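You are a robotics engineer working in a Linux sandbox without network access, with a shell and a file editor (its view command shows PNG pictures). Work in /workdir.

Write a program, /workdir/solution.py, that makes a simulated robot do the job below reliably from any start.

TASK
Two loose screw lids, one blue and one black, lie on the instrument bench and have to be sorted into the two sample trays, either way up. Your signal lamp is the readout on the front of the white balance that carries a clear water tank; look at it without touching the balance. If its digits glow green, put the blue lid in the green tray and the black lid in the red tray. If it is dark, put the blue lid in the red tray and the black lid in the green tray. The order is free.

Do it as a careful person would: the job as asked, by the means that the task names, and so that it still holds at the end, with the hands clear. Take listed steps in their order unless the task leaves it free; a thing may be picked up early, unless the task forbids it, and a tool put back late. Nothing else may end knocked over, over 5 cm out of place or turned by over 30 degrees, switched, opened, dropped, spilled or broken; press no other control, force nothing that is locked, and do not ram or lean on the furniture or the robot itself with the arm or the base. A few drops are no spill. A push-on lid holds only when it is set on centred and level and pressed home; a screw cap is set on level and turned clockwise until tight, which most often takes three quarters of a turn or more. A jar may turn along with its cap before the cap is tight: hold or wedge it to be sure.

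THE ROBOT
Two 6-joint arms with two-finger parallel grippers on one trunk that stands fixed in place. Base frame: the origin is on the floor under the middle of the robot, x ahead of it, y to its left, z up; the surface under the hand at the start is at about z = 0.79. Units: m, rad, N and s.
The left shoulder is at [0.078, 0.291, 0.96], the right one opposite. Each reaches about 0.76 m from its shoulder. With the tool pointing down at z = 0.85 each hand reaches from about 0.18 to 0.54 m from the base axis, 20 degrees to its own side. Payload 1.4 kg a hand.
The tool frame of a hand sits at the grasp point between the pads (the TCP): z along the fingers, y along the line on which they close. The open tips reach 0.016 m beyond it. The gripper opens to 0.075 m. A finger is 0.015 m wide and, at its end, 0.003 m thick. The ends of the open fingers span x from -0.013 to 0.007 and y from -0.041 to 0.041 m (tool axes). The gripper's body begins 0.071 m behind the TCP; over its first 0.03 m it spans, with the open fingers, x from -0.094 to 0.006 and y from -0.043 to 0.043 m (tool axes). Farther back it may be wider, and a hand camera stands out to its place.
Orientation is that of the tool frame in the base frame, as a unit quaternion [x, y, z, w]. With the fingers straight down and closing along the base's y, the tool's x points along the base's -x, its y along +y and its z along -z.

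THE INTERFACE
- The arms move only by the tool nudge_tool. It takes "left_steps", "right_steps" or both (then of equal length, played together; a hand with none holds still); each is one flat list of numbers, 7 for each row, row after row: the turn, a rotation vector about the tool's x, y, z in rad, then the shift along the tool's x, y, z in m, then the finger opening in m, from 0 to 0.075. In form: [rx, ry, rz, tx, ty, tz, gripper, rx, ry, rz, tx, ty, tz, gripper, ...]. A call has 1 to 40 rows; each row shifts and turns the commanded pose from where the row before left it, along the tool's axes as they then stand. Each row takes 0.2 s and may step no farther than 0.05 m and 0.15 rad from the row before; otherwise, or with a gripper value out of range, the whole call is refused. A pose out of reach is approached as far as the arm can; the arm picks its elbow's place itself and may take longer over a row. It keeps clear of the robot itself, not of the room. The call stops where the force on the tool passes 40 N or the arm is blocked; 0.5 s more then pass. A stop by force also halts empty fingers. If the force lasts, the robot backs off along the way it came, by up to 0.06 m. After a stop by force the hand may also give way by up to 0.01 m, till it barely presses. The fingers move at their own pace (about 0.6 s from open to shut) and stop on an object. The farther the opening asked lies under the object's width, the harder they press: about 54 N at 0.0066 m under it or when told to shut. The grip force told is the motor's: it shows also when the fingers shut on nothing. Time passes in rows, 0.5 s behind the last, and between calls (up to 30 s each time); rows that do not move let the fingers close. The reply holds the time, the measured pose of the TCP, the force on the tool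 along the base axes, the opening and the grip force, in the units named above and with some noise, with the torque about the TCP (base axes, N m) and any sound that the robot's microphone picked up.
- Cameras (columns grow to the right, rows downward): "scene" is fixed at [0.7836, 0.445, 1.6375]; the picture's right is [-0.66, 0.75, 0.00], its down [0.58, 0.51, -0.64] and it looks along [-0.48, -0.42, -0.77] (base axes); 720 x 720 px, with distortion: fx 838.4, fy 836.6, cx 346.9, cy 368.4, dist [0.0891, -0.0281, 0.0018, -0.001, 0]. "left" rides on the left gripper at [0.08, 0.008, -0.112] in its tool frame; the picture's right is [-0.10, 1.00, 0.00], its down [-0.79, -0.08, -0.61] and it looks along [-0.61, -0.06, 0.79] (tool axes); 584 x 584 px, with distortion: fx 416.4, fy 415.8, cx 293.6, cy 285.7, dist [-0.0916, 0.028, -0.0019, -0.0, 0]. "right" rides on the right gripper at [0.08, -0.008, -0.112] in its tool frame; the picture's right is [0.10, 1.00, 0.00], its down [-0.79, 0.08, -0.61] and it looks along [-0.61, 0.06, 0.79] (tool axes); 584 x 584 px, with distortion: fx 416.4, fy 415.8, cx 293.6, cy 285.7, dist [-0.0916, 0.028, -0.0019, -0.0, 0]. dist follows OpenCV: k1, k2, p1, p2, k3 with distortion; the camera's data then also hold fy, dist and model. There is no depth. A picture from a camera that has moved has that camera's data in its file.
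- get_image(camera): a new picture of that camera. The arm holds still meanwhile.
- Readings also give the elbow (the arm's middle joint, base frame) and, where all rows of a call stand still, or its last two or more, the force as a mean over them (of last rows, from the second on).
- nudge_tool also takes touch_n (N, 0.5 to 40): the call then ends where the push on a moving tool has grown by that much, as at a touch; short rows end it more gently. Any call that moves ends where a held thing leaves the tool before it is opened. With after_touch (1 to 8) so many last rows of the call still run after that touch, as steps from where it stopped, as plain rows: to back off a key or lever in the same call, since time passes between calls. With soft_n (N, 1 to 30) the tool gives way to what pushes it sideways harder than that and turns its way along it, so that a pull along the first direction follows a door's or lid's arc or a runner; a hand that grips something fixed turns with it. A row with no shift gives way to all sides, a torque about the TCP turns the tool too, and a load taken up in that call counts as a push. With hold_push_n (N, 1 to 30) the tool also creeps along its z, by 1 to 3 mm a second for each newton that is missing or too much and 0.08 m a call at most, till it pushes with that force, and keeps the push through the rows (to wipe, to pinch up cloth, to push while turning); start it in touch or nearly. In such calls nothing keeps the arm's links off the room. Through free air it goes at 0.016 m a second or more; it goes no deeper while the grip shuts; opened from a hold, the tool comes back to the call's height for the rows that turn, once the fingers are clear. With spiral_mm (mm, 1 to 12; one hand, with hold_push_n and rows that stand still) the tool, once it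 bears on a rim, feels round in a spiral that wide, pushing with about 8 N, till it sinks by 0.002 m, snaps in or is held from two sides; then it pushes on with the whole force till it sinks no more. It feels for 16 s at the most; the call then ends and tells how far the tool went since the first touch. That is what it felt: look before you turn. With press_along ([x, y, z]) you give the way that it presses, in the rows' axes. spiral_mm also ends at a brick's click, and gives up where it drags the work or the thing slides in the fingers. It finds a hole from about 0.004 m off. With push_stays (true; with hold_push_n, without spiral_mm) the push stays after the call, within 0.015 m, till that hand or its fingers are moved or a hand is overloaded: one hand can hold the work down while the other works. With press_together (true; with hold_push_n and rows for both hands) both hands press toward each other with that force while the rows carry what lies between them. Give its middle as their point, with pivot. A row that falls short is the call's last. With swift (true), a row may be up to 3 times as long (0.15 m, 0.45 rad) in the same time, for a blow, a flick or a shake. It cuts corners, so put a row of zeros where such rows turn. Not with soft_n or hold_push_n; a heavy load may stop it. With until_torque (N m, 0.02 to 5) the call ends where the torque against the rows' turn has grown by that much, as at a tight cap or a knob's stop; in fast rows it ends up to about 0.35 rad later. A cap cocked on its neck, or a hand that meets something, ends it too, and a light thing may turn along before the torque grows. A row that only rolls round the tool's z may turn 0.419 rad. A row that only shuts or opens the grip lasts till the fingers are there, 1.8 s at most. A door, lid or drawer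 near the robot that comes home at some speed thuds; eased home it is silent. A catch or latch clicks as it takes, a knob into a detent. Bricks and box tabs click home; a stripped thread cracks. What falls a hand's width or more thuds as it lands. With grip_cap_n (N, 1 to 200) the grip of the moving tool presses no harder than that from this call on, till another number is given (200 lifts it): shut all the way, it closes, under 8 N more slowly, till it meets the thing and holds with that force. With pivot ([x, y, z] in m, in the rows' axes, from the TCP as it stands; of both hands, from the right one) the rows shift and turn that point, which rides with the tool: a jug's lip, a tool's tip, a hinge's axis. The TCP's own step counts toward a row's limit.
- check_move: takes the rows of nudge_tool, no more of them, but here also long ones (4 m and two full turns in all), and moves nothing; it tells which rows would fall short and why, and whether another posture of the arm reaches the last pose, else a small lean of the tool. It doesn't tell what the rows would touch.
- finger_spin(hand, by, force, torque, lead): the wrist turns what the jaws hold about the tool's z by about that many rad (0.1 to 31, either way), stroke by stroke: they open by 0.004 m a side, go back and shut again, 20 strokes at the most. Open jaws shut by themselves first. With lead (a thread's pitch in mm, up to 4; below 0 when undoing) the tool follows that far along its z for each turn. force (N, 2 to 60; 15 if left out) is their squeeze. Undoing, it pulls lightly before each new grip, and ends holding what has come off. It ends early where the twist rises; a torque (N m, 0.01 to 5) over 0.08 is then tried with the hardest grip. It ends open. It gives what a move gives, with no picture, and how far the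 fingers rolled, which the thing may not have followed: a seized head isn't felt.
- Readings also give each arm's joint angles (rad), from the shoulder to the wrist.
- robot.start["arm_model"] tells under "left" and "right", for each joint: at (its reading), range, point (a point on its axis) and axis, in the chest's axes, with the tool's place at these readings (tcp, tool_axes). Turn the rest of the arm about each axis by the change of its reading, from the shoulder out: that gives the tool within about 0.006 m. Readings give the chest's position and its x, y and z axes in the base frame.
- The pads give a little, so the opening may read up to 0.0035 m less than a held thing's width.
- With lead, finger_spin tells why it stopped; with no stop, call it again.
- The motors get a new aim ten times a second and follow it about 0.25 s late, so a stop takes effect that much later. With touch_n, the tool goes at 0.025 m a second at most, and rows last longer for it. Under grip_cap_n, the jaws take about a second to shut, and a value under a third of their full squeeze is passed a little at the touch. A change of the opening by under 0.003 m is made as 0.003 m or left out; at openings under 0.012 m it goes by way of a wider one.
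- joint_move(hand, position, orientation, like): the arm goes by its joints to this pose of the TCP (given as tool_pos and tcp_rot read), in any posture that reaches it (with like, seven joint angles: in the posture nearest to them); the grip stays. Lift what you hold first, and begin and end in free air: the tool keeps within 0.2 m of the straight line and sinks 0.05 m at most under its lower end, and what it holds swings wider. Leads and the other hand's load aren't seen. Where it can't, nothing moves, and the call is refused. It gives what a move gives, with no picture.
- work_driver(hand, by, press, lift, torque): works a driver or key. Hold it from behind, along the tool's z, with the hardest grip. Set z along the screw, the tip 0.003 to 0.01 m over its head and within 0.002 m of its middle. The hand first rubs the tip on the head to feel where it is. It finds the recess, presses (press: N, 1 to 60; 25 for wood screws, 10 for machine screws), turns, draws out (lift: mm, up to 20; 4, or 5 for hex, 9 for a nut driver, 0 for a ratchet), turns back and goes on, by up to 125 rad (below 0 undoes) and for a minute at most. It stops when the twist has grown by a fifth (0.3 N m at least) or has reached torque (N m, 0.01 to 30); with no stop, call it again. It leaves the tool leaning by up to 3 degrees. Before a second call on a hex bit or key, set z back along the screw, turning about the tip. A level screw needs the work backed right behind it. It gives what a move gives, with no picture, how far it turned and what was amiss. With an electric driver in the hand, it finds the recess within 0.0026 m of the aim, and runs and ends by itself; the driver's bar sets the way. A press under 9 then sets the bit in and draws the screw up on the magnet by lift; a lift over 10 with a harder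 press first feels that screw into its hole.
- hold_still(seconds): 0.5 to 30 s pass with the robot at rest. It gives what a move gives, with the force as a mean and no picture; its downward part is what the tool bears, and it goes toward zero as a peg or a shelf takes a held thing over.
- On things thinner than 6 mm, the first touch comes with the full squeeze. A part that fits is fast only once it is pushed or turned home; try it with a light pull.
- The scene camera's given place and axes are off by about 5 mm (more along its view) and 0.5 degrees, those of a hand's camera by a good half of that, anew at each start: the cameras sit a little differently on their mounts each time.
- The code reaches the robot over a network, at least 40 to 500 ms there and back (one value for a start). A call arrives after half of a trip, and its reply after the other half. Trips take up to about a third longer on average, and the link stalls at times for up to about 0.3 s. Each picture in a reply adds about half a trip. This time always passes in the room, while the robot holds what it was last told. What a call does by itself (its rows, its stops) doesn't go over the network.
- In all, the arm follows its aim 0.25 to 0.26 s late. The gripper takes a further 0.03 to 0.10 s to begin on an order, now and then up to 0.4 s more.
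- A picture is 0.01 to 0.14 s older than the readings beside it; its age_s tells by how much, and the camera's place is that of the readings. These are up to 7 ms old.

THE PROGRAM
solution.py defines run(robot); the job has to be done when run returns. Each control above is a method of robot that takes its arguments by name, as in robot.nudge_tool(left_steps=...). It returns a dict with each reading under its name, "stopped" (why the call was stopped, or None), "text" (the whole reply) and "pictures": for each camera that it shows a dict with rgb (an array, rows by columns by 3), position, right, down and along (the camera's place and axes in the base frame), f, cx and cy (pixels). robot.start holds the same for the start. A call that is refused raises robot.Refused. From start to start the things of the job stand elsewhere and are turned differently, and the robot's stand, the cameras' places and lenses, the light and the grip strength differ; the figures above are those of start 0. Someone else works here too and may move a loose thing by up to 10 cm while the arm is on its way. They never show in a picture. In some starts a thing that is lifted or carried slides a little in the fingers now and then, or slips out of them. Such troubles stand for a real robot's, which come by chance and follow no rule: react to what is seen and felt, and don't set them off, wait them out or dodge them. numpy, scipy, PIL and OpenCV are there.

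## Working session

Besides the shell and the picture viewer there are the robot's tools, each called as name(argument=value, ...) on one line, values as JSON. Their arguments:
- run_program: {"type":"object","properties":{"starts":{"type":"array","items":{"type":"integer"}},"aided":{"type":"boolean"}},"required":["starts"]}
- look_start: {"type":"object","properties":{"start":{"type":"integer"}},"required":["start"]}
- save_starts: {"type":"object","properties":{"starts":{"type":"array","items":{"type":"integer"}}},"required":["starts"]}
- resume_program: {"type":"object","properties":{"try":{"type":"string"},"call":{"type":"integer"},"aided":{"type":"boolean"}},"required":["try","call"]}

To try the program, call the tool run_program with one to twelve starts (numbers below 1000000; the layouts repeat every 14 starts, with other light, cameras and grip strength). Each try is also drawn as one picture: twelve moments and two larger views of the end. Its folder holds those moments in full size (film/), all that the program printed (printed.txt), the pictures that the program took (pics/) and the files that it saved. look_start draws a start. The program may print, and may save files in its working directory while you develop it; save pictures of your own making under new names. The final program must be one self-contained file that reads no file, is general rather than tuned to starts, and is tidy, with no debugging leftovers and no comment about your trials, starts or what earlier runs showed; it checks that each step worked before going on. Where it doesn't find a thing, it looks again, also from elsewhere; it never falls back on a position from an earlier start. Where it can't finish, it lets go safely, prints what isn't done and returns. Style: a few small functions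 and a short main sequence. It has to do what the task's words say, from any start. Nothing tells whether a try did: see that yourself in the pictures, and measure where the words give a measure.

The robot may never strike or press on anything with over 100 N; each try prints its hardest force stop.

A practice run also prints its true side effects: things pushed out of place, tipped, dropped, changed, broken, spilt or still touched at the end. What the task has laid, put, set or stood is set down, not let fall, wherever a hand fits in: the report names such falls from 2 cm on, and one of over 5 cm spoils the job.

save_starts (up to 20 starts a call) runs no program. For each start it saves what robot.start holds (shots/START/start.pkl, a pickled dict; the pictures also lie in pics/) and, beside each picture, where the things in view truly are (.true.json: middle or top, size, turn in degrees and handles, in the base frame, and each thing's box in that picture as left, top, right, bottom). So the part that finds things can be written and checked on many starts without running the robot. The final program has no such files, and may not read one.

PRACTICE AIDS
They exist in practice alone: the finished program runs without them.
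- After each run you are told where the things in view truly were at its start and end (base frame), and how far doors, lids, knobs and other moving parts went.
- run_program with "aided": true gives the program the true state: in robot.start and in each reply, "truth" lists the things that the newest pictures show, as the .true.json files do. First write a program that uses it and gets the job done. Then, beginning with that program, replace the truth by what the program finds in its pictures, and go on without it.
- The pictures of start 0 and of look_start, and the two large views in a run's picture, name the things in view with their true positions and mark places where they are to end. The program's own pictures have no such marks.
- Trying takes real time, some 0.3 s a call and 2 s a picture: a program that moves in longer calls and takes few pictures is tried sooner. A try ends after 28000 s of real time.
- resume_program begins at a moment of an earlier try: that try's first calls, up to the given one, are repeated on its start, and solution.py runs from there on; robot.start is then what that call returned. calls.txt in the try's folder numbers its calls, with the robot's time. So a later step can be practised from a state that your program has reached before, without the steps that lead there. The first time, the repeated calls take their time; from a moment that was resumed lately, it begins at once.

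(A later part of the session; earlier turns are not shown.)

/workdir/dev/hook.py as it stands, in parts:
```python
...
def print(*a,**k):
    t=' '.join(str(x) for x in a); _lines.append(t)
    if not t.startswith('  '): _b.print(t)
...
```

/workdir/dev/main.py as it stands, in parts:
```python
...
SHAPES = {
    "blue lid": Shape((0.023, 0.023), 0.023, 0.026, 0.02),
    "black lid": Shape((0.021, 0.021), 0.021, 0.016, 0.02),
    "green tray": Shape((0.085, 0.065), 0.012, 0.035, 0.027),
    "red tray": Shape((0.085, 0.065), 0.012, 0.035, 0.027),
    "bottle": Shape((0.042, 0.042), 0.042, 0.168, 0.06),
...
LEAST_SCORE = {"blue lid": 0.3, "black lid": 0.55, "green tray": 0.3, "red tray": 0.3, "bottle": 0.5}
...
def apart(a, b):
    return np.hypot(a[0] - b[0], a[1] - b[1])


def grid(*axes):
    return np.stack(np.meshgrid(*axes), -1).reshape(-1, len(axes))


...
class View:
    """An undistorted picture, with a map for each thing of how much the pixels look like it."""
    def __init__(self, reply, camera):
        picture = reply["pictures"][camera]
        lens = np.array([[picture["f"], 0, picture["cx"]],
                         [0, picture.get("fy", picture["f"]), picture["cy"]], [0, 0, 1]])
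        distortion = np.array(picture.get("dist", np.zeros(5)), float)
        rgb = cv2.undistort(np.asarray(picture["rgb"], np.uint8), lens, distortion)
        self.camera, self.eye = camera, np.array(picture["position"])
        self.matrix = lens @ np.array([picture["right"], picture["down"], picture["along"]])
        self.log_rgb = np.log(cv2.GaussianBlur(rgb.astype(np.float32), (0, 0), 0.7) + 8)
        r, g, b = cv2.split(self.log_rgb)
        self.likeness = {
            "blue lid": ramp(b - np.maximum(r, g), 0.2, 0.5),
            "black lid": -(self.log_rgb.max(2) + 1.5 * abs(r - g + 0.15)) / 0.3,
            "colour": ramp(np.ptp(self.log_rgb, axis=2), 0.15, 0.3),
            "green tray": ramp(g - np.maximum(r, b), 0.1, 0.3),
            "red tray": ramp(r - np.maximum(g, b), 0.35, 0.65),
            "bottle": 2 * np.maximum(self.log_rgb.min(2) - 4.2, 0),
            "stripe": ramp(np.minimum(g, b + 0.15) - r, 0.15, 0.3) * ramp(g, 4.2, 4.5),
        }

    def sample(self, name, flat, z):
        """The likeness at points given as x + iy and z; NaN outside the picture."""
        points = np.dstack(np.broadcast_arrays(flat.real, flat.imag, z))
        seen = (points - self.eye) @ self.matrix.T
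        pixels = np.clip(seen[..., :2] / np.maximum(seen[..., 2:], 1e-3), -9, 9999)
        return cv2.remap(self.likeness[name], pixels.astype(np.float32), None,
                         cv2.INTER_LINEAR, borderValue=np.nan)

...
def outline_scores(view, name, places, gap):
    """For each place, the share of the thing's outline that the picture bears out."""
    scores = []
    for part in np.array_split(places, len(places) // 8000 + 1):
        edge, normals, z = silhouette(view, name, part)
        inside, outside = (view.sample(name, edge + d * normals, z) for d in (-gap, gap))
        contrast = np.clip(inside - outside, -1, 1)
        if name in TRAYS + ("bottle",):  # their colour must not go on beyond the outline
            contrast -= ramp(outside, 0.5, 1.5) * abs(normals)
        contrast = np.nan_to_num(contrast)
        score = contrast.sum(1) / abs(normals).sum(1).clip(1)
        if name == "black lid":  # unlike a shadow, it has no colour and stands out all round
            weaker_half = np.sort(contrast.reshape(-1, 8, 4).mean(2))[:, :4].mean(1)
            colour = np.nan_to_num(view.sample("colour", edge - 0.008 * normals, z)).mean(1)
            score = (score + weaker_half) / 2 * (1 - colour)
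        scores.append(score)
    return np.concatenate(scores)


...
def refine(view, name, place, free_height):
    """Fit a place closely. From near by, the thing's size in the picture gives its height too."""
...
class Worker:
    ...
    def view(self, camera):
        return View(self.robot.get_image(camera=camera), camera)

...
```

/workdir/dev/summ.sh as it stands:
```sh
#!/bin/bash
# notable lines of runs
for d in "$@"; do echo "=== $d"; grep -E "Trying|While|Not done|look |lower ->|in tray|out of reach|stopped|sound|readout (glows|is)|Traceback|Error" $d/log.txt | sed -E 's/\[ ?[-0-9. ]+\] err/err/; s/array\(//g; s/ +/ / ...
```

```bash
cd /workdir && ls runs/009_start18 runs/009_start18/pics | head -60; cut -c1-230 runs/009_start18/log.txt
```

```text
runs/009_start18:
calls.txt
film
film.png
log.txt
moves.pkl
pics
printed.txt
solution.py

runs/009_start18/pics:
000_left.json
000_left.png
000_right.json
000_right.png
000_scene.json
000_scene.png
003_scene.json
003_scene.png
004_right.json
004_right.png
005_left.json
005_left.png
006_scene.json
006_scene.png
007_right.json
007_right.png
008_left.json
008_left.png
011_right.json
011_right.png
013_right.json
013_right.png
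020_right.json
020_right.png
026_right.json
026_right.png
040_right.json
040_right.png
042_scene.json
042_scene.png
043_right.json
043_right.png
044_left.json
044_left.png
047_left.json
047_left.png
049_left.json
049_left.png
055_left.json
055_left.png
060_left.json
060_left.png
076_right.json
076_right.png
079_scene.json
079_scene.png
080_right.json
080_right.png
081_left.json
  #1 t=2.0 left rows=7 [0.2856, 0.3044, 1.019] lean 25 w 0.0 g 43.4 F [2.3, -0.6, 3.8]  
  #2 t=4.0 right rows=7 [0.2869, -0.3034, 1.0203] lean 25 w 0.0 g 44.2 F [0.0, 2.0, -1.4]  
  readout (True, array([ 0.4976, -0.2982,  0.79  ,  0.0062]))
  readout (True, array([ 0.4961, -0.3046,  0.79  ,  0.0078]))
  readout (True, array([ 0.5004, -0.2586,  0.79  ,  0.0564]))
The readout glows.
  note blue lid [ 0.361 -0.168] err mm [11  2  0]; black lid [ 0.351 -0.038] err mm [11  2  0]; green tray [ 0.653 -0.048] err mm [10 -1  0]; red tray [0.367 0.234] err mm [11  0  0]
  note blue lid [ 0.361 -0.168] err mm [11  2  0]; black lid [ 0.352 -0.038] err mm [12  2  0]; green tray [ 0.653 -0.048] err mm [10 -1  0]; red tray [0.367 0.234] err mm [11  0  0]; bottle [0.61 0.32] err mm [-18  20   0]
  plan left 77 cost 7.87 [ 0.6363 -0.0229  0.794 ] yaw -15 lean 45
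  plan left 1 cost 0.00 [ 0.3613 -0.168   0.79  ] yaw 0 lean 35
  plan right 77 cost 1.98 [ 0.6527 -0.0481  0.794 ] yaw 15 lean 40
  plan right 1 cost 0.00 [ 0.3613 -0.168   0.79  ] yaw 0 lean 35
  plan right 1 cost 0.00 [ 0.3613 -0.168   0.79  ] yaw 0 lean 35
  #9 t=15.8 right rows=7 [0.3529, -0.1695, 0.8813] lean 35 w 0.0749 g 0.1 F [1.0, -0.6, 0.7]  
  look right blue lid 11 [ 0.3506 -0.1672  0.7936  0.    ] err mm [1 3 4] rel [ -9.  -1. -83.]
  #11 t=16.9 right rows=1 [0.3441, -0.1699, 0.8527] lean 35 w 0.0749 g 0.1 F [1.0, -0.5, 1.5]  
  look right blue lid 2 [ 0.3488 -0.168   0.7946  0.    ] err mm [-1  2  5] rel [ -2.  -1. -53.]
  #13 t=18.6 right rows=4 [0.3441, -0.1702, 0.8232] lean 35 w 0.0749 g 0.0 F [0.0, 1.0, 2.6]  
  #14 t=19.8 right rows=2 [0.3416, -0.1707, 0.8173] lean 35 w 0.0749 g 0.1 F [-0.8, -0.2, 1.2]  
  #15 t=20.8 right rows=2 [0.3424, -0.1714, 0.8115] lean 35 w 0.0749 g 0.1 F [-1.3, -0.5, 2.6]  
  #16 t=21.8 right rows=2 [0.3427, -0.1712, 0.8087] lean 35 w 0.0749 g 0.0 F [-1.7, -1.4, 7.2]  
  #17 t=22.8 right rows=2 [0.3427, -0.1712, 0.8082] lean 35 w 0.0749 g 0.1 F [-6.9, -3.4, 16.5]  
  lower -> -3.5 mm xy err [ 0. -0.]
  look right blue lid 1 [ 0.3497 -0.1674  0.7925  0.    ] err mm [0 3 3] rel [  1.   1. -11.]
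  #19 t=24.8 right rows=3 [0.344, -0.1701, 0.809] lean 36 w 0.0539 g 0.1 F [-0.7, 0.0, 0.3] stopped in row 1 (right hand): the force on the tool passed its limit at 40 N (the readings are from after the stop); th 
  #20 t=26.6 right rows=6 [0.3414, -0.171, 0.879] lean 35 w 0.0462 g 20.8 F [-0.2, -0.2, -3.1]  
  plan right 1 cost 0.00 [ 0.5201 -0.1044  0.83  ] yaw 0 lean 25
  #21 t=28.6 right rows=7 [0.5132, -0.1054, 0.9281] lean 26 w 0.0458 g 22.3 F [-9.7, -2.4, -2.6]  
  #22 t=29.4 right rows=1 [0.5149, -0.1052, 0.9167] lean 25 w 0.0458 g 20.6 F [-10.6, -3.7, -2.0]  
  look right green tray 5 [ 0.6477 -0.0477  0.7982  2.1378] err mm [ 5 -1  8] rel [ 127.   55. -112.]
  look right black lid None [ 0.3515 -0.038   0.79    0.    ] err mm [12  2  0] rel [-169.   65. -121.]
  plan right 77 cost 0.84 [ 0.6339 -0.0447  0.8022] yaw 0 lean 35
  #24 t=31.9 right rows=5 [0.6276, -0.0547, 0.8902] lean 40 w 0.0458 g 21.6 F [-13.0, -4.9, -1.6]  
  #25 t=32.7 right rows=1 [0.6302, -0.0461, 0.8931] lean 42 w 0.0458 g 22.0 F [5.2, 1.9, 1.6]  
  #26 t=34.9 right rows=8 [0.6272, -0.0465, 0.8273] lean 35 w 0.0458 g 21.2 F [-8.2, -3.2, -0.7]  
  #27 t=35.9 right rows=2 [0.6275, -0.0471, 0.8223] lean 35 w 0.0458 g 20.8 F [-1.8, -0.6, 0.3]  
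  #28 t=36.9 right rows=2 [0.6321, -0.0468, 0.8176] lean 36 w 0.0458 g 21.8 F [12.5, 5.3, 1.2]  
  #29 t=38.0 right rows=2 [0.6294, -0.0464, 0.8165] lean 36 w 0.0458 g 21.7 F [-13.0, -5.7, 0.9]  
  lower -> -2.9 mm xy err [2. 1.]
  #30 t=40.2 right rows=3 [0.6303, -0.0457, 0.8177] lean 36 w 0.0598 g 0.2 F [-0.6, 0.6, 0.3]  
  #31 t=41.8 right rows=5 [0.623, -0.0482, 0.8635] lean 38 w 0.0598 g 0.1 F [0.5, 0.6, -1.4]  
  plan left 1 cost 0.00 [0.4903 0.0454 0.83  ] yaw 0 lean 25
  plan right 1 cost 0.00 [ 0.5195 -0.1028  0.83  ] yaw 0 lean 25
  #32 t=43.4 right rows=5 [0.518, -0.1009, 0.9217] lean 26 w 0.0749 g 0.0 F [9.2, 5.1, 1.1]  
  #33 t=44.2 right rows=1 [0.5127, -0.105, 0.9171] lean 25 w 0.0749 g 0.1 F [2.3, 1.6, 1.3]  
  look right blue lid 9 [ 0.654  -0.0412  0.7943  0.    ] err mm [16  5  0] rel [ 136.   61. -117.]
  look right green tray 1 [ 0.6467 -0.0484  0.7998  2.1364] err mm [ 4 -1 10] rel [ 128.   54. -111.]
  in tray blue lid True edge -55 dz -6
  #35 t=47.7 right rows=11 [0.2854, -0.3052, 1.021] lean 25 w 0.0149 g 0.1 F [3.2, -2.0, 3.1]  
  note blue lid [ 0.648 -0.047] err mm [10 -1 -4]; black lid [ 0.351 -0.038] err mm [11  2  0]; green tray [ 0.652 -0.048] err mm [ 9 -1  0]; red tray [0.367 0.234] err mm [11  0  0]; bottle [0.609 0.32 ] err mm [-19  20   0]
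  plan left 77 cost 0.20 [0.3672 0.234  0.794 ] yaw -15 lean 15
  plan left 1 cost 0.00 [ 0.3513 -0.0379  0.79  ] yaw 0 lean 15
  plan right 77 cost 1.09 [0.364  0.2435 0.794 ] yaw 15 lean 35
  plan right 1 cost 0.00 [ 0.3513 -0.0379  0.79  ] yaw 0 lean 35
  plan left 1 cost 0.00 [ 0.3513 -0.0379  0.79  ] yaw 0 lean 15
  #39 t=55.5 left rows=13 [0.3466, -0.0326, 0.8804] lean 16 w 0.075 g 0.0 F [-6.8, 7.8, -0.4]  
  look left black lid 11 [ 0.3408 -0.0333  0.7967  0.    ] err mm [1 7 7] rel [ -9.   3. -77.]
  #41 t=56.6 left rows=1 [0.3384, -0.0329, 0.8611] lean 15 w 0.075 g 0.1 F [0.6, 0.5, 1.4]  
  look left black lid 5 [ 0.3421 -0.0379  0.7896  0.    ] err mm [2 2 0] rel [  1.  -1. -65.]
  #43 t=58.7 left rows=6 [0.34, -0.0342, 0.8191] lean 15 w 0.075 g 0.0 F [0.0, 0.9, 1.6]  
  #44 t=59.7 left rows=2 [0.3385, -0.0327, 0.8124] lean 15 w 0.075 g 0.1 F [-2.6, 2.9, 1.4]  
  #45 t=60.7 left rows=2 [0.3404, -0.035, 0.8081] lean 15 w 0.075 g 0.0 F [-0.8, 0.6, 2.2]  
  #46 t=61.7 left rows=2 [0.3403, -0.0349, 0.8077] lean 16 w 0.0749 g 0.1 F [1.3, -1.5, 5.9]  
  lower -> 0.9 mm xy err [ 1. -1.]
  look left black lid 4 [ 0.3434 -0.0415  0.7874  0.    ] err mm [ 3 -2 -3] rel [ -0.  -3. -13.]
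  #48 t=65.0 left rows=3 [0.3409, -0.0361, 0.8077] lean 16 w 0.0408 g 21.2 F [-0.4, 1.2, 3.5]  
  #49 t=66.8 left rows=6 [0.337, -0.0306, 0.8653] lean 13 w 0.0408 g 21.5 F [1.4, -0.3, -2.3]  
  plan left 1 cost 3.60 [0.2988 0.2487 0.83  ] yaw -45 lean 35
  #50 t=69.4 left rows=10 [0.2988, 0.2556, 0.9196] lean 36 w 0.0408 g 21.8 F [0.1, -1.9, -1.6]  
  look left red tray 16 [0.3515 0.2341 0.7811 0.4109] err mm [-4  0 -9] rel [  49.  -16. -134.]
  look left blue lid None [ 0.648  -0.0473  0.79    0.    ] err mm [10 -1 -4] rel [ 345. -297. -125.]
  plan left 77 cost 0.33 [0.3515 0.2341 0.7851] yaw -15 lean 15
  #52 t=71.8 left rows=6 [0.3433, 0.2326, 0.872] lean 15 w 0.0408 g 21.3 F [-4.8, 0.8, -1.3]  
  #53 t=72.6 left rows=1 [0.3477, 0.2347, 0.8731] lean 15 w 0.0408 g 21.6 F [-4.2, 0.0, -0.1]  
  #54 t=74.8 left rows=8 [0.3478, 0.237, 0.8175] lean 15 w 0.0408 g 21.9 F [-0.9, -0.2, 1.0]  
  #55 t=75.8 left rows=2 [0.3476, 0.2373, 0.812] lean 15 w 0.0408 g 21.4 F [-0.6, -1.0, 3.0]  
  #56 t=76.8 left rows=2 [0.3478, 0.2373, 0.8089] lean 15 w 0.0408 g 21.5 F [-2.0, 0.5, 5.1]  
  #57 t=77.8 left rows=2 [0.3477, 0.2367, 0.809] lean 15 w 0.0408 g 21.6 F [-2.5, 1.4, 9.9]  
  #58 t=78.8 left rows=2 [0.3478, 0.2363, 0.8087] lean 15 w 0.0408 g 21.5 F [-3.0, 1.8, 16.2]  
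  lower -> 6.4 mm xy err [ 1. -0.]
  #59 t=80.2 left rows=3 [0.3528, 0.2357, 0.8085] lean 16 w 0.0557 g 0.0 F [-1.5, 1.4, 14.1]  
  #60 t=82.0 left rows=6 [0.344, 0.2372, 0.862] lean 14 w 0.0558 g 0.0 F [-0.4, 1.4, -2.2]  
  plan left 1 cost 2.58 [0.2832 0.2495 0.83  ] yaw 30 lean 15
  plan right 1 cost 0.45 [0.2996 0.1389 0.83  ] yaw 0 lean 35
  #61 t=84.3 left rows=6 [0.2845, 0.3037, 1.0191] lean 25 w 0.0118 g 0.1 F [0.4, -1.2, -0.3]  
  #62 t=88.2 right rows=16 [0.2924, 0.1296, 0.9192] lean 35 w 0.075 g 0.0 F [-2.4, -7.3, -2.6]  
  #63 t=89.0 right rows=1 [0.295, 0.1328, 0.9167] lean 35 w 0.075 g 0.0 F [-2.3, -3.6, 0.0]  
  look right black lid None [0.3515 0.2341 0.7851 0.    ] err mm [ 1  5 -9] rel [  53.   95. -127.]
  in tray black lid False edge -65 dz 4
  #65 t=92.9 right rows=15 [0.2865, -0.2996, 1.0154] lean 25 w 0.0061 g 0.1 F [-1.0, -1.1, -1.5]  
  note blue lid [ 0.648 -0.047] err mm [10 -1 -4]; black lid [0.371 0.231] err mm [20  2 -4]; green tray [ 0.653 -0.048] err mm [10 -1  0]; red tray [0.368 0.228] err mm [11  1  0]; bottle [0.608 0.321] err mm [-20  21   0]
  plan left 1 cost 3.71 [0.2999 0.2437 0.83  ] yaw -45 lean 35
  plan right 1 cost 0.20 [0.3121 0.1318 0.83  ] yaw 15 lean 30
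  #69 t=100.5 right rows=15 [0.3123, 0.1225, 0.9242] lean 31 w 0.0746 g 0.0 F [-3.8, -7.6, -1.6]  
  #70 t=101.3 right rows=1 [0.3103, 0.1257, 0.9167] lean 30 w 0.0746 g 0.0 F [-0.9, -1.0, 0.3]  
  look right black lid 68 [0.3651 0.2956 0.7707 0.    ] err mm [ 14  67 -23] rel [  53.  164. -141.]
  look right red tray 13 [0.3564 0.2327 0.802  0.3331] err mm [-1  6 12] rel [  44.  101. -109.]
  in tray black lid True edge -8 dz -31
  #72 t=105.6 right rows=15 [0.2895, -0.3024, 1.0113] lean 25 w 0.0 g 20.0 F [2.5, 0.2, 1.2]  
  #73 t=106.4 right rows=1 [0.285, -0.3029, 1.0145] lean 25 w 0.0 g 19.9 F [-0.9, 1.6, -3.7]  
  note blue lid [ 0.648 -0.047] err mm [10 -1 -4]; black lid [0.371 0.231] err mm [20  2 -4]; green tray [ 0.653 -0.048] err mm [10 -1  0]; red tray [0.368 0.228] err mm [11  1  0]; bottle [0.608 0.321] err mm [-20  21   0]
The blue lid is in the green tray.
The black lid is in the red tray.
```

```bash
cd /workdir && ls runs/009_start18/pics/*.png | tail -22 | tr '\n' ' '; echo; dev/summ.sh runs/009_start25 | head -120
```

```text
runs/009_start18/pics/007_right.png runs/009_start18/pics/008_left.png runs/009_start18/pics/011_right.png runs/009_start18/pics/013_right.png runs/009_start18/pics/020_right.png runs/009_start18/pics/026_right.png runs/009_start18/pics/040_right.png runs/009_start18/pics/042_scene.png runs/009_start18/pics/043_right.png runs/009_start18/pics/044_left.png runs/009_start18/pics/047_left.png runs/009_start18/pics/049_left.png runs/009_start18/pics/055_left.png runs/009_start18/pics/060_left.png runs/009_start18/pics/076_right.png runs/009_start18/pics/079_scene.png runs/009_start18/pics/080_right.png runs/009_start18/pics/081_left.png runs/009_start18/pics/085_right.png runs/009_start18/pics/089_scene.png runs/009_start18/pics/090_right.png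 runs/009_start18/pics/091_left.png 
=== runs/009_start25
The readout glows.
 look left blue lid 8 err mm [-1 1 1] rel [ -5. -3. -85.]
 look left blue lid 1 err mm [-1 0 1] rel [ 0. -3. -52.]
 lower -> -1.6 mm xy err [ 0. -0.]
 look left blue lid 4 err mm [2 1 0] rel [ 3. 0. -12.]
 look left green tray 11 err mm [ 0 -5 -1] rel [ 179. -93. -124.]
 look left black lid None err mm [8 4 0] rel [-117. -78. -123.]
 lower -> 3.5 mm xy err [ 3. -1.]
 look right blue lid 16 err mm [12 11 -9] rel [ 178. 101. -130.]
 look right green tray 10 err mm [ 4 5 -1] rel [ 189. 93. -126.]
 in tray blue lid True edge -59 dz -4
 look left black lid 11 err mm [-4 3 9] rel [-10. -0. -70.]
 look left black lid 3 err mm [-3 0 3] rel [ 1. -4. -58.]
 lower -> -2.3 mm xy err [-1. 0.]
 look left black lid 5 err mm [ 2 -1 -1] rel [ 6. -2. -12.]
 look left red tray 7 err mm [ 4 7 -10] rel [ 64. -8. -135.]
 look left blue lid None err mm [ 5 2 -4] rel [ 213. -192. -125.]
 lower -> 8.5 mm xy err [1. 0.]
 look right black lid None err mm [ 2 6 -10] rel [ 128. 131. -126.]
 in tray black lid False edge -65 dz 4
 look right black lid None err mm [ 4 5 -4] rel [ 123. 132. -125.]
 in tray black lid False edge -55 dz 0
 look left black lid 20 err mm [ 11 24 -19] rel [ 5. 19. -100.]
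 look left black lid 12 err mm [ 4 32 -21] rel [ -7. 7. -84.]
 look left black lid 11 err mm [ 10 42 -21] rel [ 7. 9. -57.]
 lower -> 19.8 mm xy err [ 2. -1.]
 look left black lid 53 err mm [ 14 -11 -16] rel [ 5. -53. -75.]
 look left black lid 44 err mm [ 4 32 -24] rel [-13. 41. -89.]
 look left black lid 4 err mm [ 7 34 -22] rel [ 4. 3. -80.]
 look left black lid 14 err mm [ 10 48 -24] rel [ 3. 13. -59.]
 lower -> 21.5 mm xy err [ 1. -1.]
Trying again: could not get the fingers round the black lid
 look right black lid None err mm [ 4 6 -4] rel [ 126. 137. -120.]
 in tray black lid False edge -56 dz 0
 look left black lid 3 err mm [ 2 8 -5] rel [ -3. 4. -85.]
 look left black lid 3 err mm [ 2 5 -3] rel [ -1. -4. -55.]
 lower -> -0.1 mm xy err [-0. 1.]
 look left black lid None err mm [ 2 5 -3] rel [ 0. -1. -12.]
Trying again: the black lid is not where it was seen
 look left black lid None err mm [81 54 -4] rel [ -0. -1. -82.]
Trying again: the black lid is not where it was seen
 look right black lid None err mm [ 155 -233 -4] rel [ -2. 2. -83.]
Trying again: the black lid is not where it was seen
 look left black lid None err mm [138 45 -4] rel [ 1. -0. -86.]
Trying again: the black lid is not where it was seen
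Trying again: could not find the black lid
 look right black lid None err mm [ 4 6 -4] rel [ 125. 138. -121.]
 in tray black lid False edge -56 dz 0
 look left black lid 28 err mm [ 16 31 -24] rel [ 10. 26. -102.]
 look left black lid 16 err mm [ 5 43 -23] rel [ -9. 13. -83.]
 look left black lid 18 err mm [ 12 60 -23] rel [ 8. 16. -53.]
 lower -> 21.1 mm xy err [ 1. -0.]
 #250 t=382.8 left rows=5 [0.5384, 0.2445, 0.9666] lean 41 w 0.0747 g 0.1 F [11.7, -5.1, 3.2] ['left hand out of reach, approached
 #251 t=383.6 left rows=1 [0.5371, 0.2458, 0.9764] lean 41 w 0.0747 g 0.1 F [3.3, -1.2, 0.2] ['left hand out of reach, approached 
 #252 t=384.4 left rows=1 [0.5359, 0.2461, 0.9796] lean 41 w 0.0747 g 0.0 F [0.0, 1.2, -1.7] ['left hand out of reach, approached 
 look left black lid 75 err mm [ 14 -26 -23] rel [ 2. -74. -83.]
 look left black lid 60 err mm [ 4 33 -23] rel [-10. 59. -82.]
 look left black lid 44 err mm [ 24 -6 -18] rel [ 20. -37. -75.]
Trying again: could not get the fingers round the black lid
 look left black lid None err mm [140 39 -4] rel [ 2. -2. -84.]
Trying again: the black lid is not where it was seen
 look right black lid None err mm [ 160 -246 -4] rel [ -1. -0. -85.]
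Trying again: the black lid is not where it was seen
 look right black lid None err mm [ 4 6 -4] rel [ 128. 145. -122.]
 in tray black lid False edge -56 dz 0
 look left black lid 31 err mm [ 4 37 -24] rel [ -0. 31. -102.]
 look left black lid 2 err mm [ 4 35 -21] rel [ 1. -3. -81.]
 look left black lid 31 err mm [ 0 4 -1] rel [ -6. -33. -41.]
 look left black lid 28 err mm [ 3 31 -23] rel [ 1. 28. -106.]
 look left black lid 25 err mm [-1 6 -3] rel [ -1. -25. -59.]
 look left black lid 26 err mm [ 5 32 -24] rel [ 6. 26. -104.]
Trying again: could not get the fingers round the black lid
Not done: the black lid is not in the red tray.
```

```bash
cd /workdir && ls runs/009_start25/pics/*.png | xargs -n1 basename | tr '\n' ' '; echo; grep -n "" runs/009_start25/calls.txt | sed -n 70,110p | cut -c1-120
```

```text
000_left.png 000_right.png 000_scene.png 003_scene.png 004_right.png 005_left.png 006_scene.png 007_right.png 008_left.png 011_left.png 014_left.png 021_left.png 028_left.png 041_right.png 044_scene.png 045_right.png 046_left.png 050_left.png 052_left.png 059_left.png 065_left.png 081_right.png 083_scene.png 084_right.png 085_left.png 089_right.png 096_left.png 098_left.png 102_left.png 111_left.png 114_left.png 118_left.png 121_left.png 128_scene.png 129_right.png 130_left.png 134_right.png 140_left.png 142_left.png 148_left.png 153_scene.png 154_right.png 155_left.png 158_scene.png 159_right.png 160_left.png 163_scene.png 164_right.png 165_left.png 169_left.png 174_scene.png 175_right.png 176_left.png 179_scene.png 180_right.png 181_left.png 184_scene.png 185_right.png 186_left.png 189_scene.png 190_right.png 191_left.png 196_right.png 201_scene.png 202_right.png 203_left.png 206_scene.png 207_right.png 208_left.png 211_scene.png 212_right.png 213_left.png 218_left.png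 223_scene.png 224_right.png 225_left.png 229_scene.png 230_right.png 231_left.png 234_scene.png 235_right.png 236_left.png 239_scene.png 240_right.png 241_left.png 244_scene.png 245_right.png 246_left.png 250_right.png 253_right.png 256_scene.png 257_right.png 258_left.png 261_right.png 266_left.png 269_left.png 272_left.png 283_left.png 287_left.png 291_left.png 296_scene.png 297_right.png 298_left.png 301_scene.png 302_right.png 303_left.png 306_scene.png 307_right.png 308_left.png 312_left.png 317_scene.png 318_right.png 319_left.png 323_scene.png 324_right.png 325_left.png 328_scene.png 329_right.png 330_left.png 333_scene.png 334_right.png 335_left.png 342_right.png 345_scene.png 346_right.png 347_left.png 350_scene.png 351_right.png 352_left.png 355_scene.png 356_right.png 357_left.png 361_right.png 369_left.png 372_left.png 374_left.png 379_left.png 382_left.png 386_left.png 
70:70 105.6 s get_image
71:71 105.8 s get_image
72:72 113.1 s nudge_tool
73:73 114.0 s nudge_tool
74:74 114.0 s get_image
75:75 117.7 s nudge_tool
76:76 118.5 s nudge_tool
77:77 120.8 s nudge_tool
78:78 123.0 s nudge_tool
79:79 123.9 s nudge_tool
80:80 124.0 s get_image
81:81 125.5 s nudge_tool
82:82 125.5 s get_image
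83:83 126.6 s nudge_tool
84:84 127.4 s nudge_tool
85:85 127.5 s get_image
86:86 129.4 s nudge_tool
87:87 130.4 s nudge_tool
88:88 131.4 s nudge_tool
89:89 133.0 s nudge_tool
90:90 134.2 s nudge_tool
91:91 137.6 s nudge_tool
92:92 138.6 s nudge_tool
93:93 138.7 s get_image
94:94 142.2 s nudge_tool
95:95 142.3 s get_image
96:96 143.5 s nudge_tool
97:97 144.3 s nudge_tool
98:98 145.1 s nudge_tool
99:99 145.2 s get_image
100:100 146.2 s nudge_tool
101:101 147.1 s nudge_tool
102:102 147.2 s get_image
103:103 149.0 s nudge_tool
104:104 150.0 s nudge_tool
105:105 151.0 s nudge_tool
106:106 152.8 s nudge_tool
107:107 157.1 s nudge_tool
108:108 157.2 s get_image
109:109 157.4 s get_image
110:110 157.7 s get_image
```

```bash
cd /workdir && cat > dev/mont.py <<'E'
import sys,cv2,numpy as np
out=sys.argv[1]; fs=sys.argv[2:]
ims=[]
for f in fs:
    im=cv2.resize(cv2.imread(f),(440,440),interpolation=cv2.INTER_AREA); cv2.putText(im,f.split('/')[1][4:]+' '+f.split('/')[-1][:-4],(5,18),0,0.55,(0,255,255),2); ims.append(im)
n=3 if len(ims)!=4 else 2
while len(ims)%n: ims.append(ims[0]*0)
cv2.imwrite(out,np.vstack([np.hstack(ims[i:i+n]) for i in range(0,len(ims),n)]))
E
python dev/mont.py dev/m1.png runs/009_start25/pics/{081_right,096_left,102_left,148_left}.png runs/009_start18/pics/{076_right,085_right}.png
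```

```text
(no output)
```

View /workdir/dev/m1.png

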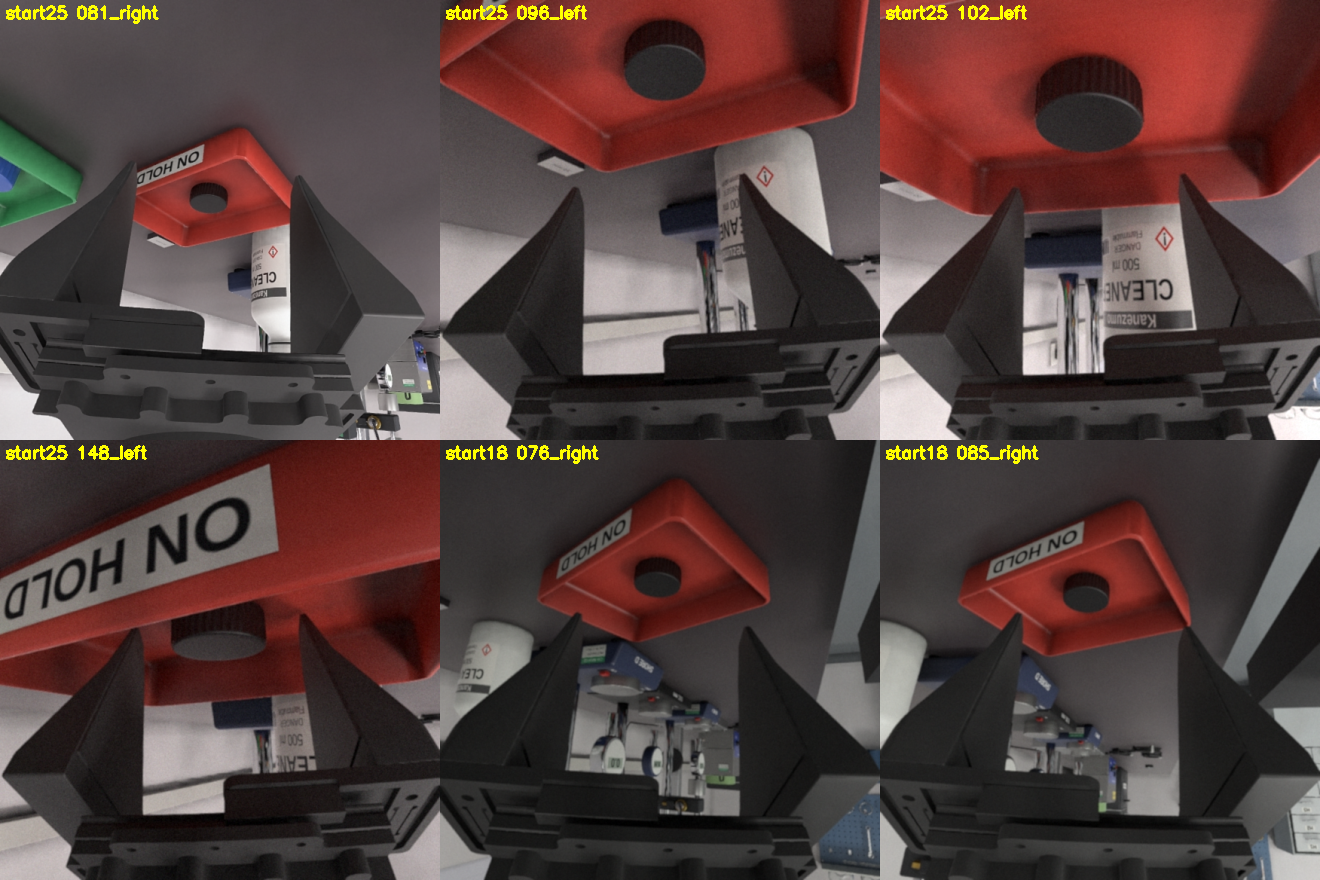

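```bash
cd /workdir && cat dev/ev7.py; echo ------; cat dev/ev4.py; echo -----; cat dev/ev2.py; echo ----; cat dev/data.py; ls runs/009_start25/pics | head -12; ls runs
```

```text
# true and false scores of the lids with the program's own score
import sys; sys.path.insert(0,'/workdir/dev')
from ev4 import *
def job(it):
    d,n,k=it; T=TT[k]; v=View({'pictures':{n[4:]:pic(d,n)}},n[4:]); b=T['density balance']['centre']; out=[]
    places=grid(np.arange(.18,.82,.004),np.arange(-.46,.46,.004),[BENCH_Z],[0])
    places=places[beyond_edge('balance',np.array([b[0],b[1],0,0]),places)>0]
    for nm,tn in(('black lid','lid'),('blue lid','cap')):
        S=outline_scores(v,nm,places,SHAPES[nm].half[1]*.15); near=apart(places.T,T[tn]['centre'])<(0.05 if 'scene' in n else 0.1)
        out.append((S[near].max(),S[~near].max(),*places[~near][S[~near].argmax()][:2]))
    return out
if __name__=='__main__':
    R=np.array(Pool(2).map(job,items))
    for tag,sel in(('scene',[('scene' in i[1]) for i in items]),('hand',[('scene' not in i[1]) for i in items])):
        r=R[sel]
        for k,nm in enumerate(('black','blue')):
            print(tag,nm,'true',np.round(np.sort(r[:,k,0])[:12],2),'false',np.round(np.sort(r[:,k,1])[::-1][:12],2),'inverted',int((r[:,k,1]>r[:,k,0]).sum()),'/',len(r))
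    for it,r in zip(items,R):
        if r[0,1]>0.62 or ('scene' not in it[1] and r[0,0]<.75): print(it,np.round(r[0],2))
------
# black lid: true and false scores under different ways of scoring
import sys,glob,re; sys.path.insert(0,'/workdir/dev')
from data import *; from main import *; import main, cv2
from multiprocessing import Pool
def pic(d,n):
    j=json.load(open(f'{d}/pics/{n}.json')); j['rgb']=np.ascontiguousarray(cv2.imread(f'{d}/pics/{n}.png')[:,:,::-1]); return j
items=[]
TT={i:T for i,s,T,B in starts(range(14))}
for i in range(40): items.append((f'shots/{i}','000_scene',i%14))
for d in sorted(glob.glob('runs/00[5-9]_*')):
    k=int(re.search(r'start(\d+)',d).group(1))%14
    ns=sorted(os.path.basename(f)[:-4] for f in glob.glob(d+'/pics/*.png'))[3:6]
    items+=[(d,n,k) for n in ns]
def job(it):
    d,n,k=it; T=TT[k]; v=View({'pictures':{n[4:]:pic(d,n)}},n[4:]); b=T['density balance']['centre']
    places=grid(np.arange(.18,.82,.004),np.arange(-.46,.46,.004),[BENCH_Z],[0])
    places=places[beyond_edge('balance',np.array([b[0],b[1],0,0]),places)>0]
    C=[]
    for part in np.array_split(places,6):
        e,nn,z=silhouette(v,'black lid',part); i,o=(v.sample('black lid',e+g*nn,z) for g in(-.00315,.00315)); C.append(np.nan_to_num(np.clip(i-o,-1,1)))
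    C=np.concatenate(C); near=apart(places.T,T['lid']['centre'])<(0.03 if 'scene' in n else 0.07)
    pm=np.minimum(C[:,:16],C[:,16:]).mean(1); Q=C.reshape(-1,8,4).mean(2); pq=np.minimum(Q[:,:4],Q[:,4:]).mean(1)
    low=np.sort(Q,1)[:,:4].mean(1)
    return [(S[near].max(),S[~near].max()) for S in(C.mean(1),pm,pq,low)]
if __name__=='__main__':
    R=np.array(Pool(4).map(job,items))
    for tag,sel in(('scene',[('scene' in i[1]) for i in items]),('hand',[('scene' not in i[1]) for i in items])):
        r=R[sel]
        for k,nm in enumerate(('mean','pairmin','pairsector','lowhalf')):
            print(tag,nm,'true',np.round(np.sort(r[:,k,0])[:9],2),'false',np.round(np.sort(r[:,k,1])[::-1][:9],2),'inverted',int((r[:,k,1]>r[:,k,0]).sum()),'/',len(r))
    for it,r in zip(items,R):
        if r[2,0]<0.6 or r[2,1]>0.5: print(it,np.round(r[2],2))
-----
import sys,time; sys.path.insert(0,'/workdir/dev')
from data import *; from main import *
TN={'blue lid':'cap','black lid':'lid','green tray':'tray pass','red tray':'tray hold','bottle':'cleaner bottle'}
np.set_printoptions(suppress=True,precision=3,linewidth=200)
E={n:[] for n in TN}; RO=[]
for i,s,T,B in starts(range(int(sys.argv[1]),int(sys.argv[2]))):
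    views=[View(s,c) for c in('scene','right','left')]
    b=T['density balance']['centre']; ro=[find_readout(v) for v in views]
    bal=np.array([b[0],b[1],0.79,0])
    for n,tn in TN.items():
        p=find(views,n,lambda q: beyond_edge('balance',bal,q)>(0.035 if n=='bottle' else 0)); t=np.array(T[tn].get('centre',T[tn].get('top'))) if tn in T else None
        if t is None: continue
        e=None if p is None else apart(p,t)
        if e is None or e>0.025: print(i,n,'found',p,'true',t)
        else: E[n].append(e)
    RO.append(f'{i}:'+''.join('-' if r is None else 'L' if r[0] else 'D' for r in ro))
    for r in ro:
        if r is not None and (apart(r[1],[b[0]-.112,b[1]+.04])>0.04 or abs(np.angle(np.exp(1j*r[1][3])))>0.15): print(i,'readout off',r[1],b)
print({n:(len(e),round(max(e),3)) for n,e in E.items()}); print(' '.join(RO))
----
import pickle,json,numpy as np,os
def starts(ids):
    for i in ids:
        s=pickle.load(open(f'/workdir/shots/{i}/start.pkl','rb'))
        T={}; 
        for j in (i%14,i%14+14,i%14+28,i):
            if not os.path.exists(f'/workdir/shots/{j}'): continue
            for c in ['scene','left','right']:
                for t in json.load(open(f'/workdir/shots/{j}/pics/000_{c}.true.json'))['things']: T.setdefault(t['name'],t)
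        T.setdefault('density balance',{'centre':[T['cap']['centre'][0]+0.245,T['cap']['centre'][1]-0.17,0.893]})
        boxes={c:{t['name']:t.get('box') for t in json.load(open(f'/workdir/shots/{i}/pics/000_{c}.true.json'))['things']} for c in ['scene','left','right']}
        yield i,s,T,boxes
000_left.json
000_left.png
000_right.json
000_right.png
000_scene.json
000_scene.png
003_scene.json
003_scene.png
004_right.json
004_right.png
005_left.json
005_left.png
003_start0
004_start11
005_start11
006_start0
006_start1
006_start2
006_start5
007_start3
007_start4
007_start6
007_start7
007_start8
008_start10
008_start12
008_start13
008_start7
008_start9
009_start10
009_start15
009_start18
009_start25
009_start30
009_start35
```

```bash
cd /workdir && cat > dev/mkset.py <<'E'
# close hand pictures with the true place of each lid at that moment (from the aided logs)
import glob,re,os,pickle,numpy as np
out=[]
for d in sorted(glob.glob('runs/0*_start*')):
    f=d+'/log.txt' if os.path.exists(d+'/log.txt') else d+'/printed.txt'
    if not os.path.exists(f): continue
    pics=sorted((os.path.basename(p)[:-4] for p in glob.glob(d+'/pics/*.png') if not os.path.basename(p).startswith('000')),key=lambda n:int(n.split('_')[0]))
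    calls=[l.split() for l in open(d+'/calls.txt')]
    gi=[int(c[0]) for c in calls if c and c[-1]=='get_image']
    if len(gi)!=len(pics): print('skip',d,len(gi),len(pics)); continue
    last=0; L=open(f).read().split('\n')
    for i,l in enumerate(L):
        m=re.match(r'\s*#(\d+) ',l)
        if m: last=int(m.group(1))
        m=re.match(r'\s*look (left|right) (blue lid|black lid) (\S+) \[([^\]]+)\] err mm \[([^\]]+)\]( tilt)?',l)
        if m and last+1 in gi:
            n=pics[gi.index(last+1)]
            if not n.endswith(m.group(1)): continue
            p=np.array(m.group(4).split(),float); e=np.array(m.group(5).split(),float)/1000
            out.append((d,n,m.group(2),p[:3]-e,bool(m.group(6))))
pickle.dump(out,open('dev/closeset.pkl','wb')); print(len(out),sum(o[2]=='black lid' for o in out))
E
python dev/mkset.py
cat > dev/ev8.py <<'E'
# close looks at the lids: score near the truth, best false score, fit error
import sys,importlib,pickle,json,cv2,numpy as np; sys.path.insert(0,'/workdir/dev')
from multiprocessing import Pool
M=importlib.import_module(sys.argv[1]); NAME=sys.argv[2]+' lid'
def pic(d,n):
    j=json.load(open(f'{d}/pics/{n}.json')); j['rgb']=np.ascontiguousarray(cv2.imread(f'{d}/pics/{n}.png')[:,:,::-1]); return j
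def job(it):
    d,n,name,t,tilt=it; cam=n.split('_')[1]; v=M.View({'pictures':{cam:pic(d,n)}},cam)
    px=v.matrix@(t+[0,0,.01]-v.eye); px=px[:2]/px[2] if px[2]>0 else np.array([-1,-1])
    rng=np.linalg.norm(t-v.eye)
    if not(30<px[0]<554 and 20<px[1]<330) or rng>0.4: return None
    places=M.grid(np.arange(t[0]-.13,t[0]+.13,.004),np.arange(t[1]-.13,t[1]+.13,.004),M.BENCH_Z+np.array([-.012,0,.012]),[0])
    S=M.outline_scores(v,name,places,M.SHAPES[name].half[1]*.15); near=M.apart(places.T,t)<0.045
    p=M.refine(v,name,places[near][S[near].argmax()],True)
    return S[near].max(),S[~near].max(),rng,*(p[:3]-t)*1000
if __name__=='__main__':
    items=[i for i in pickle.load(open('dev/closeset.pkl','rb')) if i[2]==NAME and not i[4]]
    R=[(i,r) for i,r in zip(items,Pool(2).map(job,items)) if r]
    A=np.array([r for _,r in R]); np.set_printoptions(suppress=True,precision=2,linewidth=200)
    print(len(A),'true',np.sort(A[:,0])[:14],'\nfalse',np.sort(A[:,1])[::-1][:10],'\nerr rms',np.sqrt((A[:,3:]**2).mean(0)))
    for i,r in R:
        if r[0]<M.LEAST_SCORE[NAME]+.1 or r[1]>M.LEAST_SCORE[NAME]-.05 or np.hypot(r[3],r[4])>18 or abs(r[5])>14: print(i[0][5:],i[1],np.array(r))
E
time python dev/ev8.py main black
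```

```text
270 125
110 true [0.1  0.35 0.53 0.53 0.53 0.53 0.53 0.53 0.54 0.55 0.55 0.56 0.56 0.56] 
false [0.84 0.7  0.54 0.53 0.52 0.5  0.47 0.44 0.43 0.43] 
err rms [ 8.06 15.29 10.63]
008_start10 108_left [  0.1    0.24   0.18  -7.75 -17.95 -14.18]
008_start12 081_left [  0.68   0.84   0.27  45.32 -26.08 -20.71]
008_start7 086_left [  0.8    0.32   0.27  32.14  -0.94 -24.  ]
009_start10 091_left [  0.76   0.31   0.28   2.98   3.02 -18.2 ]
009_start15 082_left [  0.71   0.54   0.27   6.11  -3.96 -15.94]
009_start18 076_right [ 0.53  0.53  0.29  2.72 10.74  7.63]
009_start18 085_right [ 0.54  0.52  0.3   2.6  17.18  5.01]
009_start25 081_right [ 0.53  0.38  0.36 -3.49 -0.47  5.4 ]
009_start25 089_right [ 0.53  0.39  0.36 -2.88 -1.25  5.58]
009_start25 096_left [  0.7    0.41   0.18  14.07  28.11 -22.97]
009_start25 098_left [  0.76   0.28   0.16   5.3   35.33 -22.8 ]
009_start25 102_left [  0.59   0.24   0.13  10.19  42.53 -21.35]
009_start25 111_left [  1.     0.44   0.2   14.04 -11.03 -16.15]
009_start25 114_left [  0.68   0.33   0.19   3.96  32.46 -24.4 ]
009_start25 118_left [  0.76   0.17   0.15   6.62  33.69 -21.53]
009_start25 121_left [  0.78   0.25   0.13   9.69  48.   -24.  ]
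009_start25 134_right [ 0.53  0.37  0.36 -3.68  0.78  5.43]
009_start25 140_left [ 0.6   0.29  0.18  2.38  8.47 -5.74]
009_start25 142_left [ 0.56  0.47  0.16  2.01  4.94 -2.99]
009_start25 148_left [ 0.35  0.36  0.14 11.57 25.41 -9.4 ]
009_start25 261_right [ 0.53  0.38  0.36 -3.55  0.83  5.58]
009_start25 266_left [ 0.56  0.26  0.18  2.68  7.98 -5.16]
009_start25 269_left [  0.55   0.5    0.15   4.83  42.95 -22.97]
009_start25 272_left [ 0.55  0.7   0.12 -0.42  4.51 -0.39]
009_start25 283_left [  0.71   0.37   0.21  13.73 -25.93 -22.45]
009_start25 287_left [  0.66   0.28   0.2    4.28  33.29 -23.47]
009_start25 291_left [  0.66   0.27   0.18  32.17  -7.59 -24.05]
009_start25 361_right [ 0.53  0.34  0.37 -4.32  1.74  5.51]
009_start25 369_left [ 0.6   0.25  0.18 -1.11  7.82 -4.17]
009_start25 372_left [  0.82   0.43   0.14   4.12  36.11 -22.04]
009_start25 374_left [  0.61   0.24   0.13  11.87  53.43 -23.2 ]
009_start25 379_left [  0.65   0.27   0.19   3.15  29.97 -22.45]
009_start25 382_left [  0.56   0.32   0.15   5.12  37.13 -19.4 ]
009_start25 386_left [  0.61   0.27   0.19   4.7   32.16 -24.03]
009_start30 081_left [  0.83   0.41   0.28   7.92   7.81 -19.19]
009_start35 096_left [ 0.63  0.43  0.26 14.61 -6.23 -8.95]
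real	0m11.723s
user	0m19.312s
sys	0m2.287s
```

```bash
cd /workdir && cp dev/main.py dev/main_v3.py && python - <<'E'
s=open('dev/main.py').read()
a=s.replace('''            colour = np.nan_to_num(view.sample("colour", edge - 0.008 * normals, z)).mean(1)
''','''            top = part[:, 2:3] + SHAPES[name].height  # its sides mirror the colours round it
            colour = np.nan_to_num(view.sample("colour", edge - 0.008 * normals, top)).mean(1)
''')
assert a!=s
open('dev/va.py','w').write(a)
b=a.replace('1.5 * abs(r - g + 0.15)','0.7 * abs(r - g + 0.15)'); open('dev/vb.py','w').write(b)
c=a.replace('-(self.log_rgb.max(2) + 1.5 * abs(r - g + 0.15)) / 0.3','-(self.log_rgb.max(2)) / 0.3'); open('dev/vc.py','w').write(c)
E
for v in va vb vc; do echo == $v; python dev/ev8.py $v black; done
```

```text
== va
110 true [0.1  0.74 0.8  0.81 0.82 0.84 0.86 0.87 0.88 0.89 0.89 0.9  0.91 0.91] 
false [0.99 0.97 0.84 0.7  0.63 0.53 0.5  0.47 0.46 0.46] 
err rms [4.24 7.97 5.76]
008_start10 108_left [  0.1    0.24   0.18  -7.75 -17.95 -14.18]
008_start12 081_left [  1.     0.84   0.27  14.85 -14.89  -0.84]
009_start10 091_left [  1.     0.33   0.28  -0.95   4.01 -16.19]
009_start15 082_left [  1.     0.53   0.27   3.43  -1.4  -14.8 ]
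009_start18 076_right [ 1.    0.97  0.29  2.87 11.1   7.47]
009_start18 085_right [ 1.    0.99  0.3  -0.23 11.26  7.71]
009_start25 148_left [ 0.74  0.63  0.14 10.65 24.52 -8.98]
009_start25 272_left [ 0.98  0.7   0.12 -0.26  4.54 -0.44]
009_start25 372_left [  0.82   0.43   0.14   4.12  36.11 -22.04]
== vb
110 true [0.1  0.6  0.71 0.77 0.79 0.8  0.84 0.85 0.85 0.86 0.87 0.88 0.88 0.88] 
false [0.95 0.85 0.62 0.54 0.52 0.49 0.48 0.46 0.45 0.44] 
err rms [4.22 8.09 5.75]
008_start10 108_left [  0.1    0.22   0.18  -7.75 -18.13 -14.59]
008_start12 081_left [  1.     0.62   0.27  14.77 -14.84  -0.72]
009_start10 091_left [  1.     0.31   0.28  -1.14   4.09 -16.09]
009_start15 082_left [  1.     0.46   0.27   3.27  -1.3  -14.59]
009_start18 076_right [ 1.    0.85  0.29  3.07 11.4   7.43]
009_start18 085_right [ 1.    0.95  0.3  -0.22 11.05  7.99]
009_start25 148_left [ 0.6   0.52  0.14 12.19 26.35 -9.77]
009_start25 272_left [ 0.95  0.54  0.12 -0.5   4.28 -0.32]
009_start25 372_left [  0.71   0.48   0.14   3.92  35.89 -21.63]
== vc
110 true [0.09 0.36 0.53 0.75 0.76 0.77 0.8  0.81 0.82 0.83 0.83 0.84 0.85 0.85] 
false [0.82 0.57 0.47 0.43 0.41 0.4  0.4  0.39 0.39 0.38] 
err rms [4.19 7.87 5.8 ]
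008_start10 108_left [  0.09   0.21   0.18  -7.26 -18.75 -16.01]
008_start12 081_left [  1.     0.27   0.27  14.18 -14.7   -0.04]
009_start10 091_left [  1.     0.3    0.28  -2.09   4.15 -15.16]
009_start15 082_left [  1.     0.37   0.27   2.92  -0.82 -14.03]
009_start18 076_right [ 1.    0.57  0.29  2.92 11.12  7.8 ]
009_start18 085_right [ 1.    0.82  0.3   0.01 11.68  7.62]
009_start25 148_left [  0.36   0.21   0.14  15.63  35.98 -15.  ]
009_start25 372_left [ 0.53  0.4   0.14 -0.37  8.12 -4.2 ]
```

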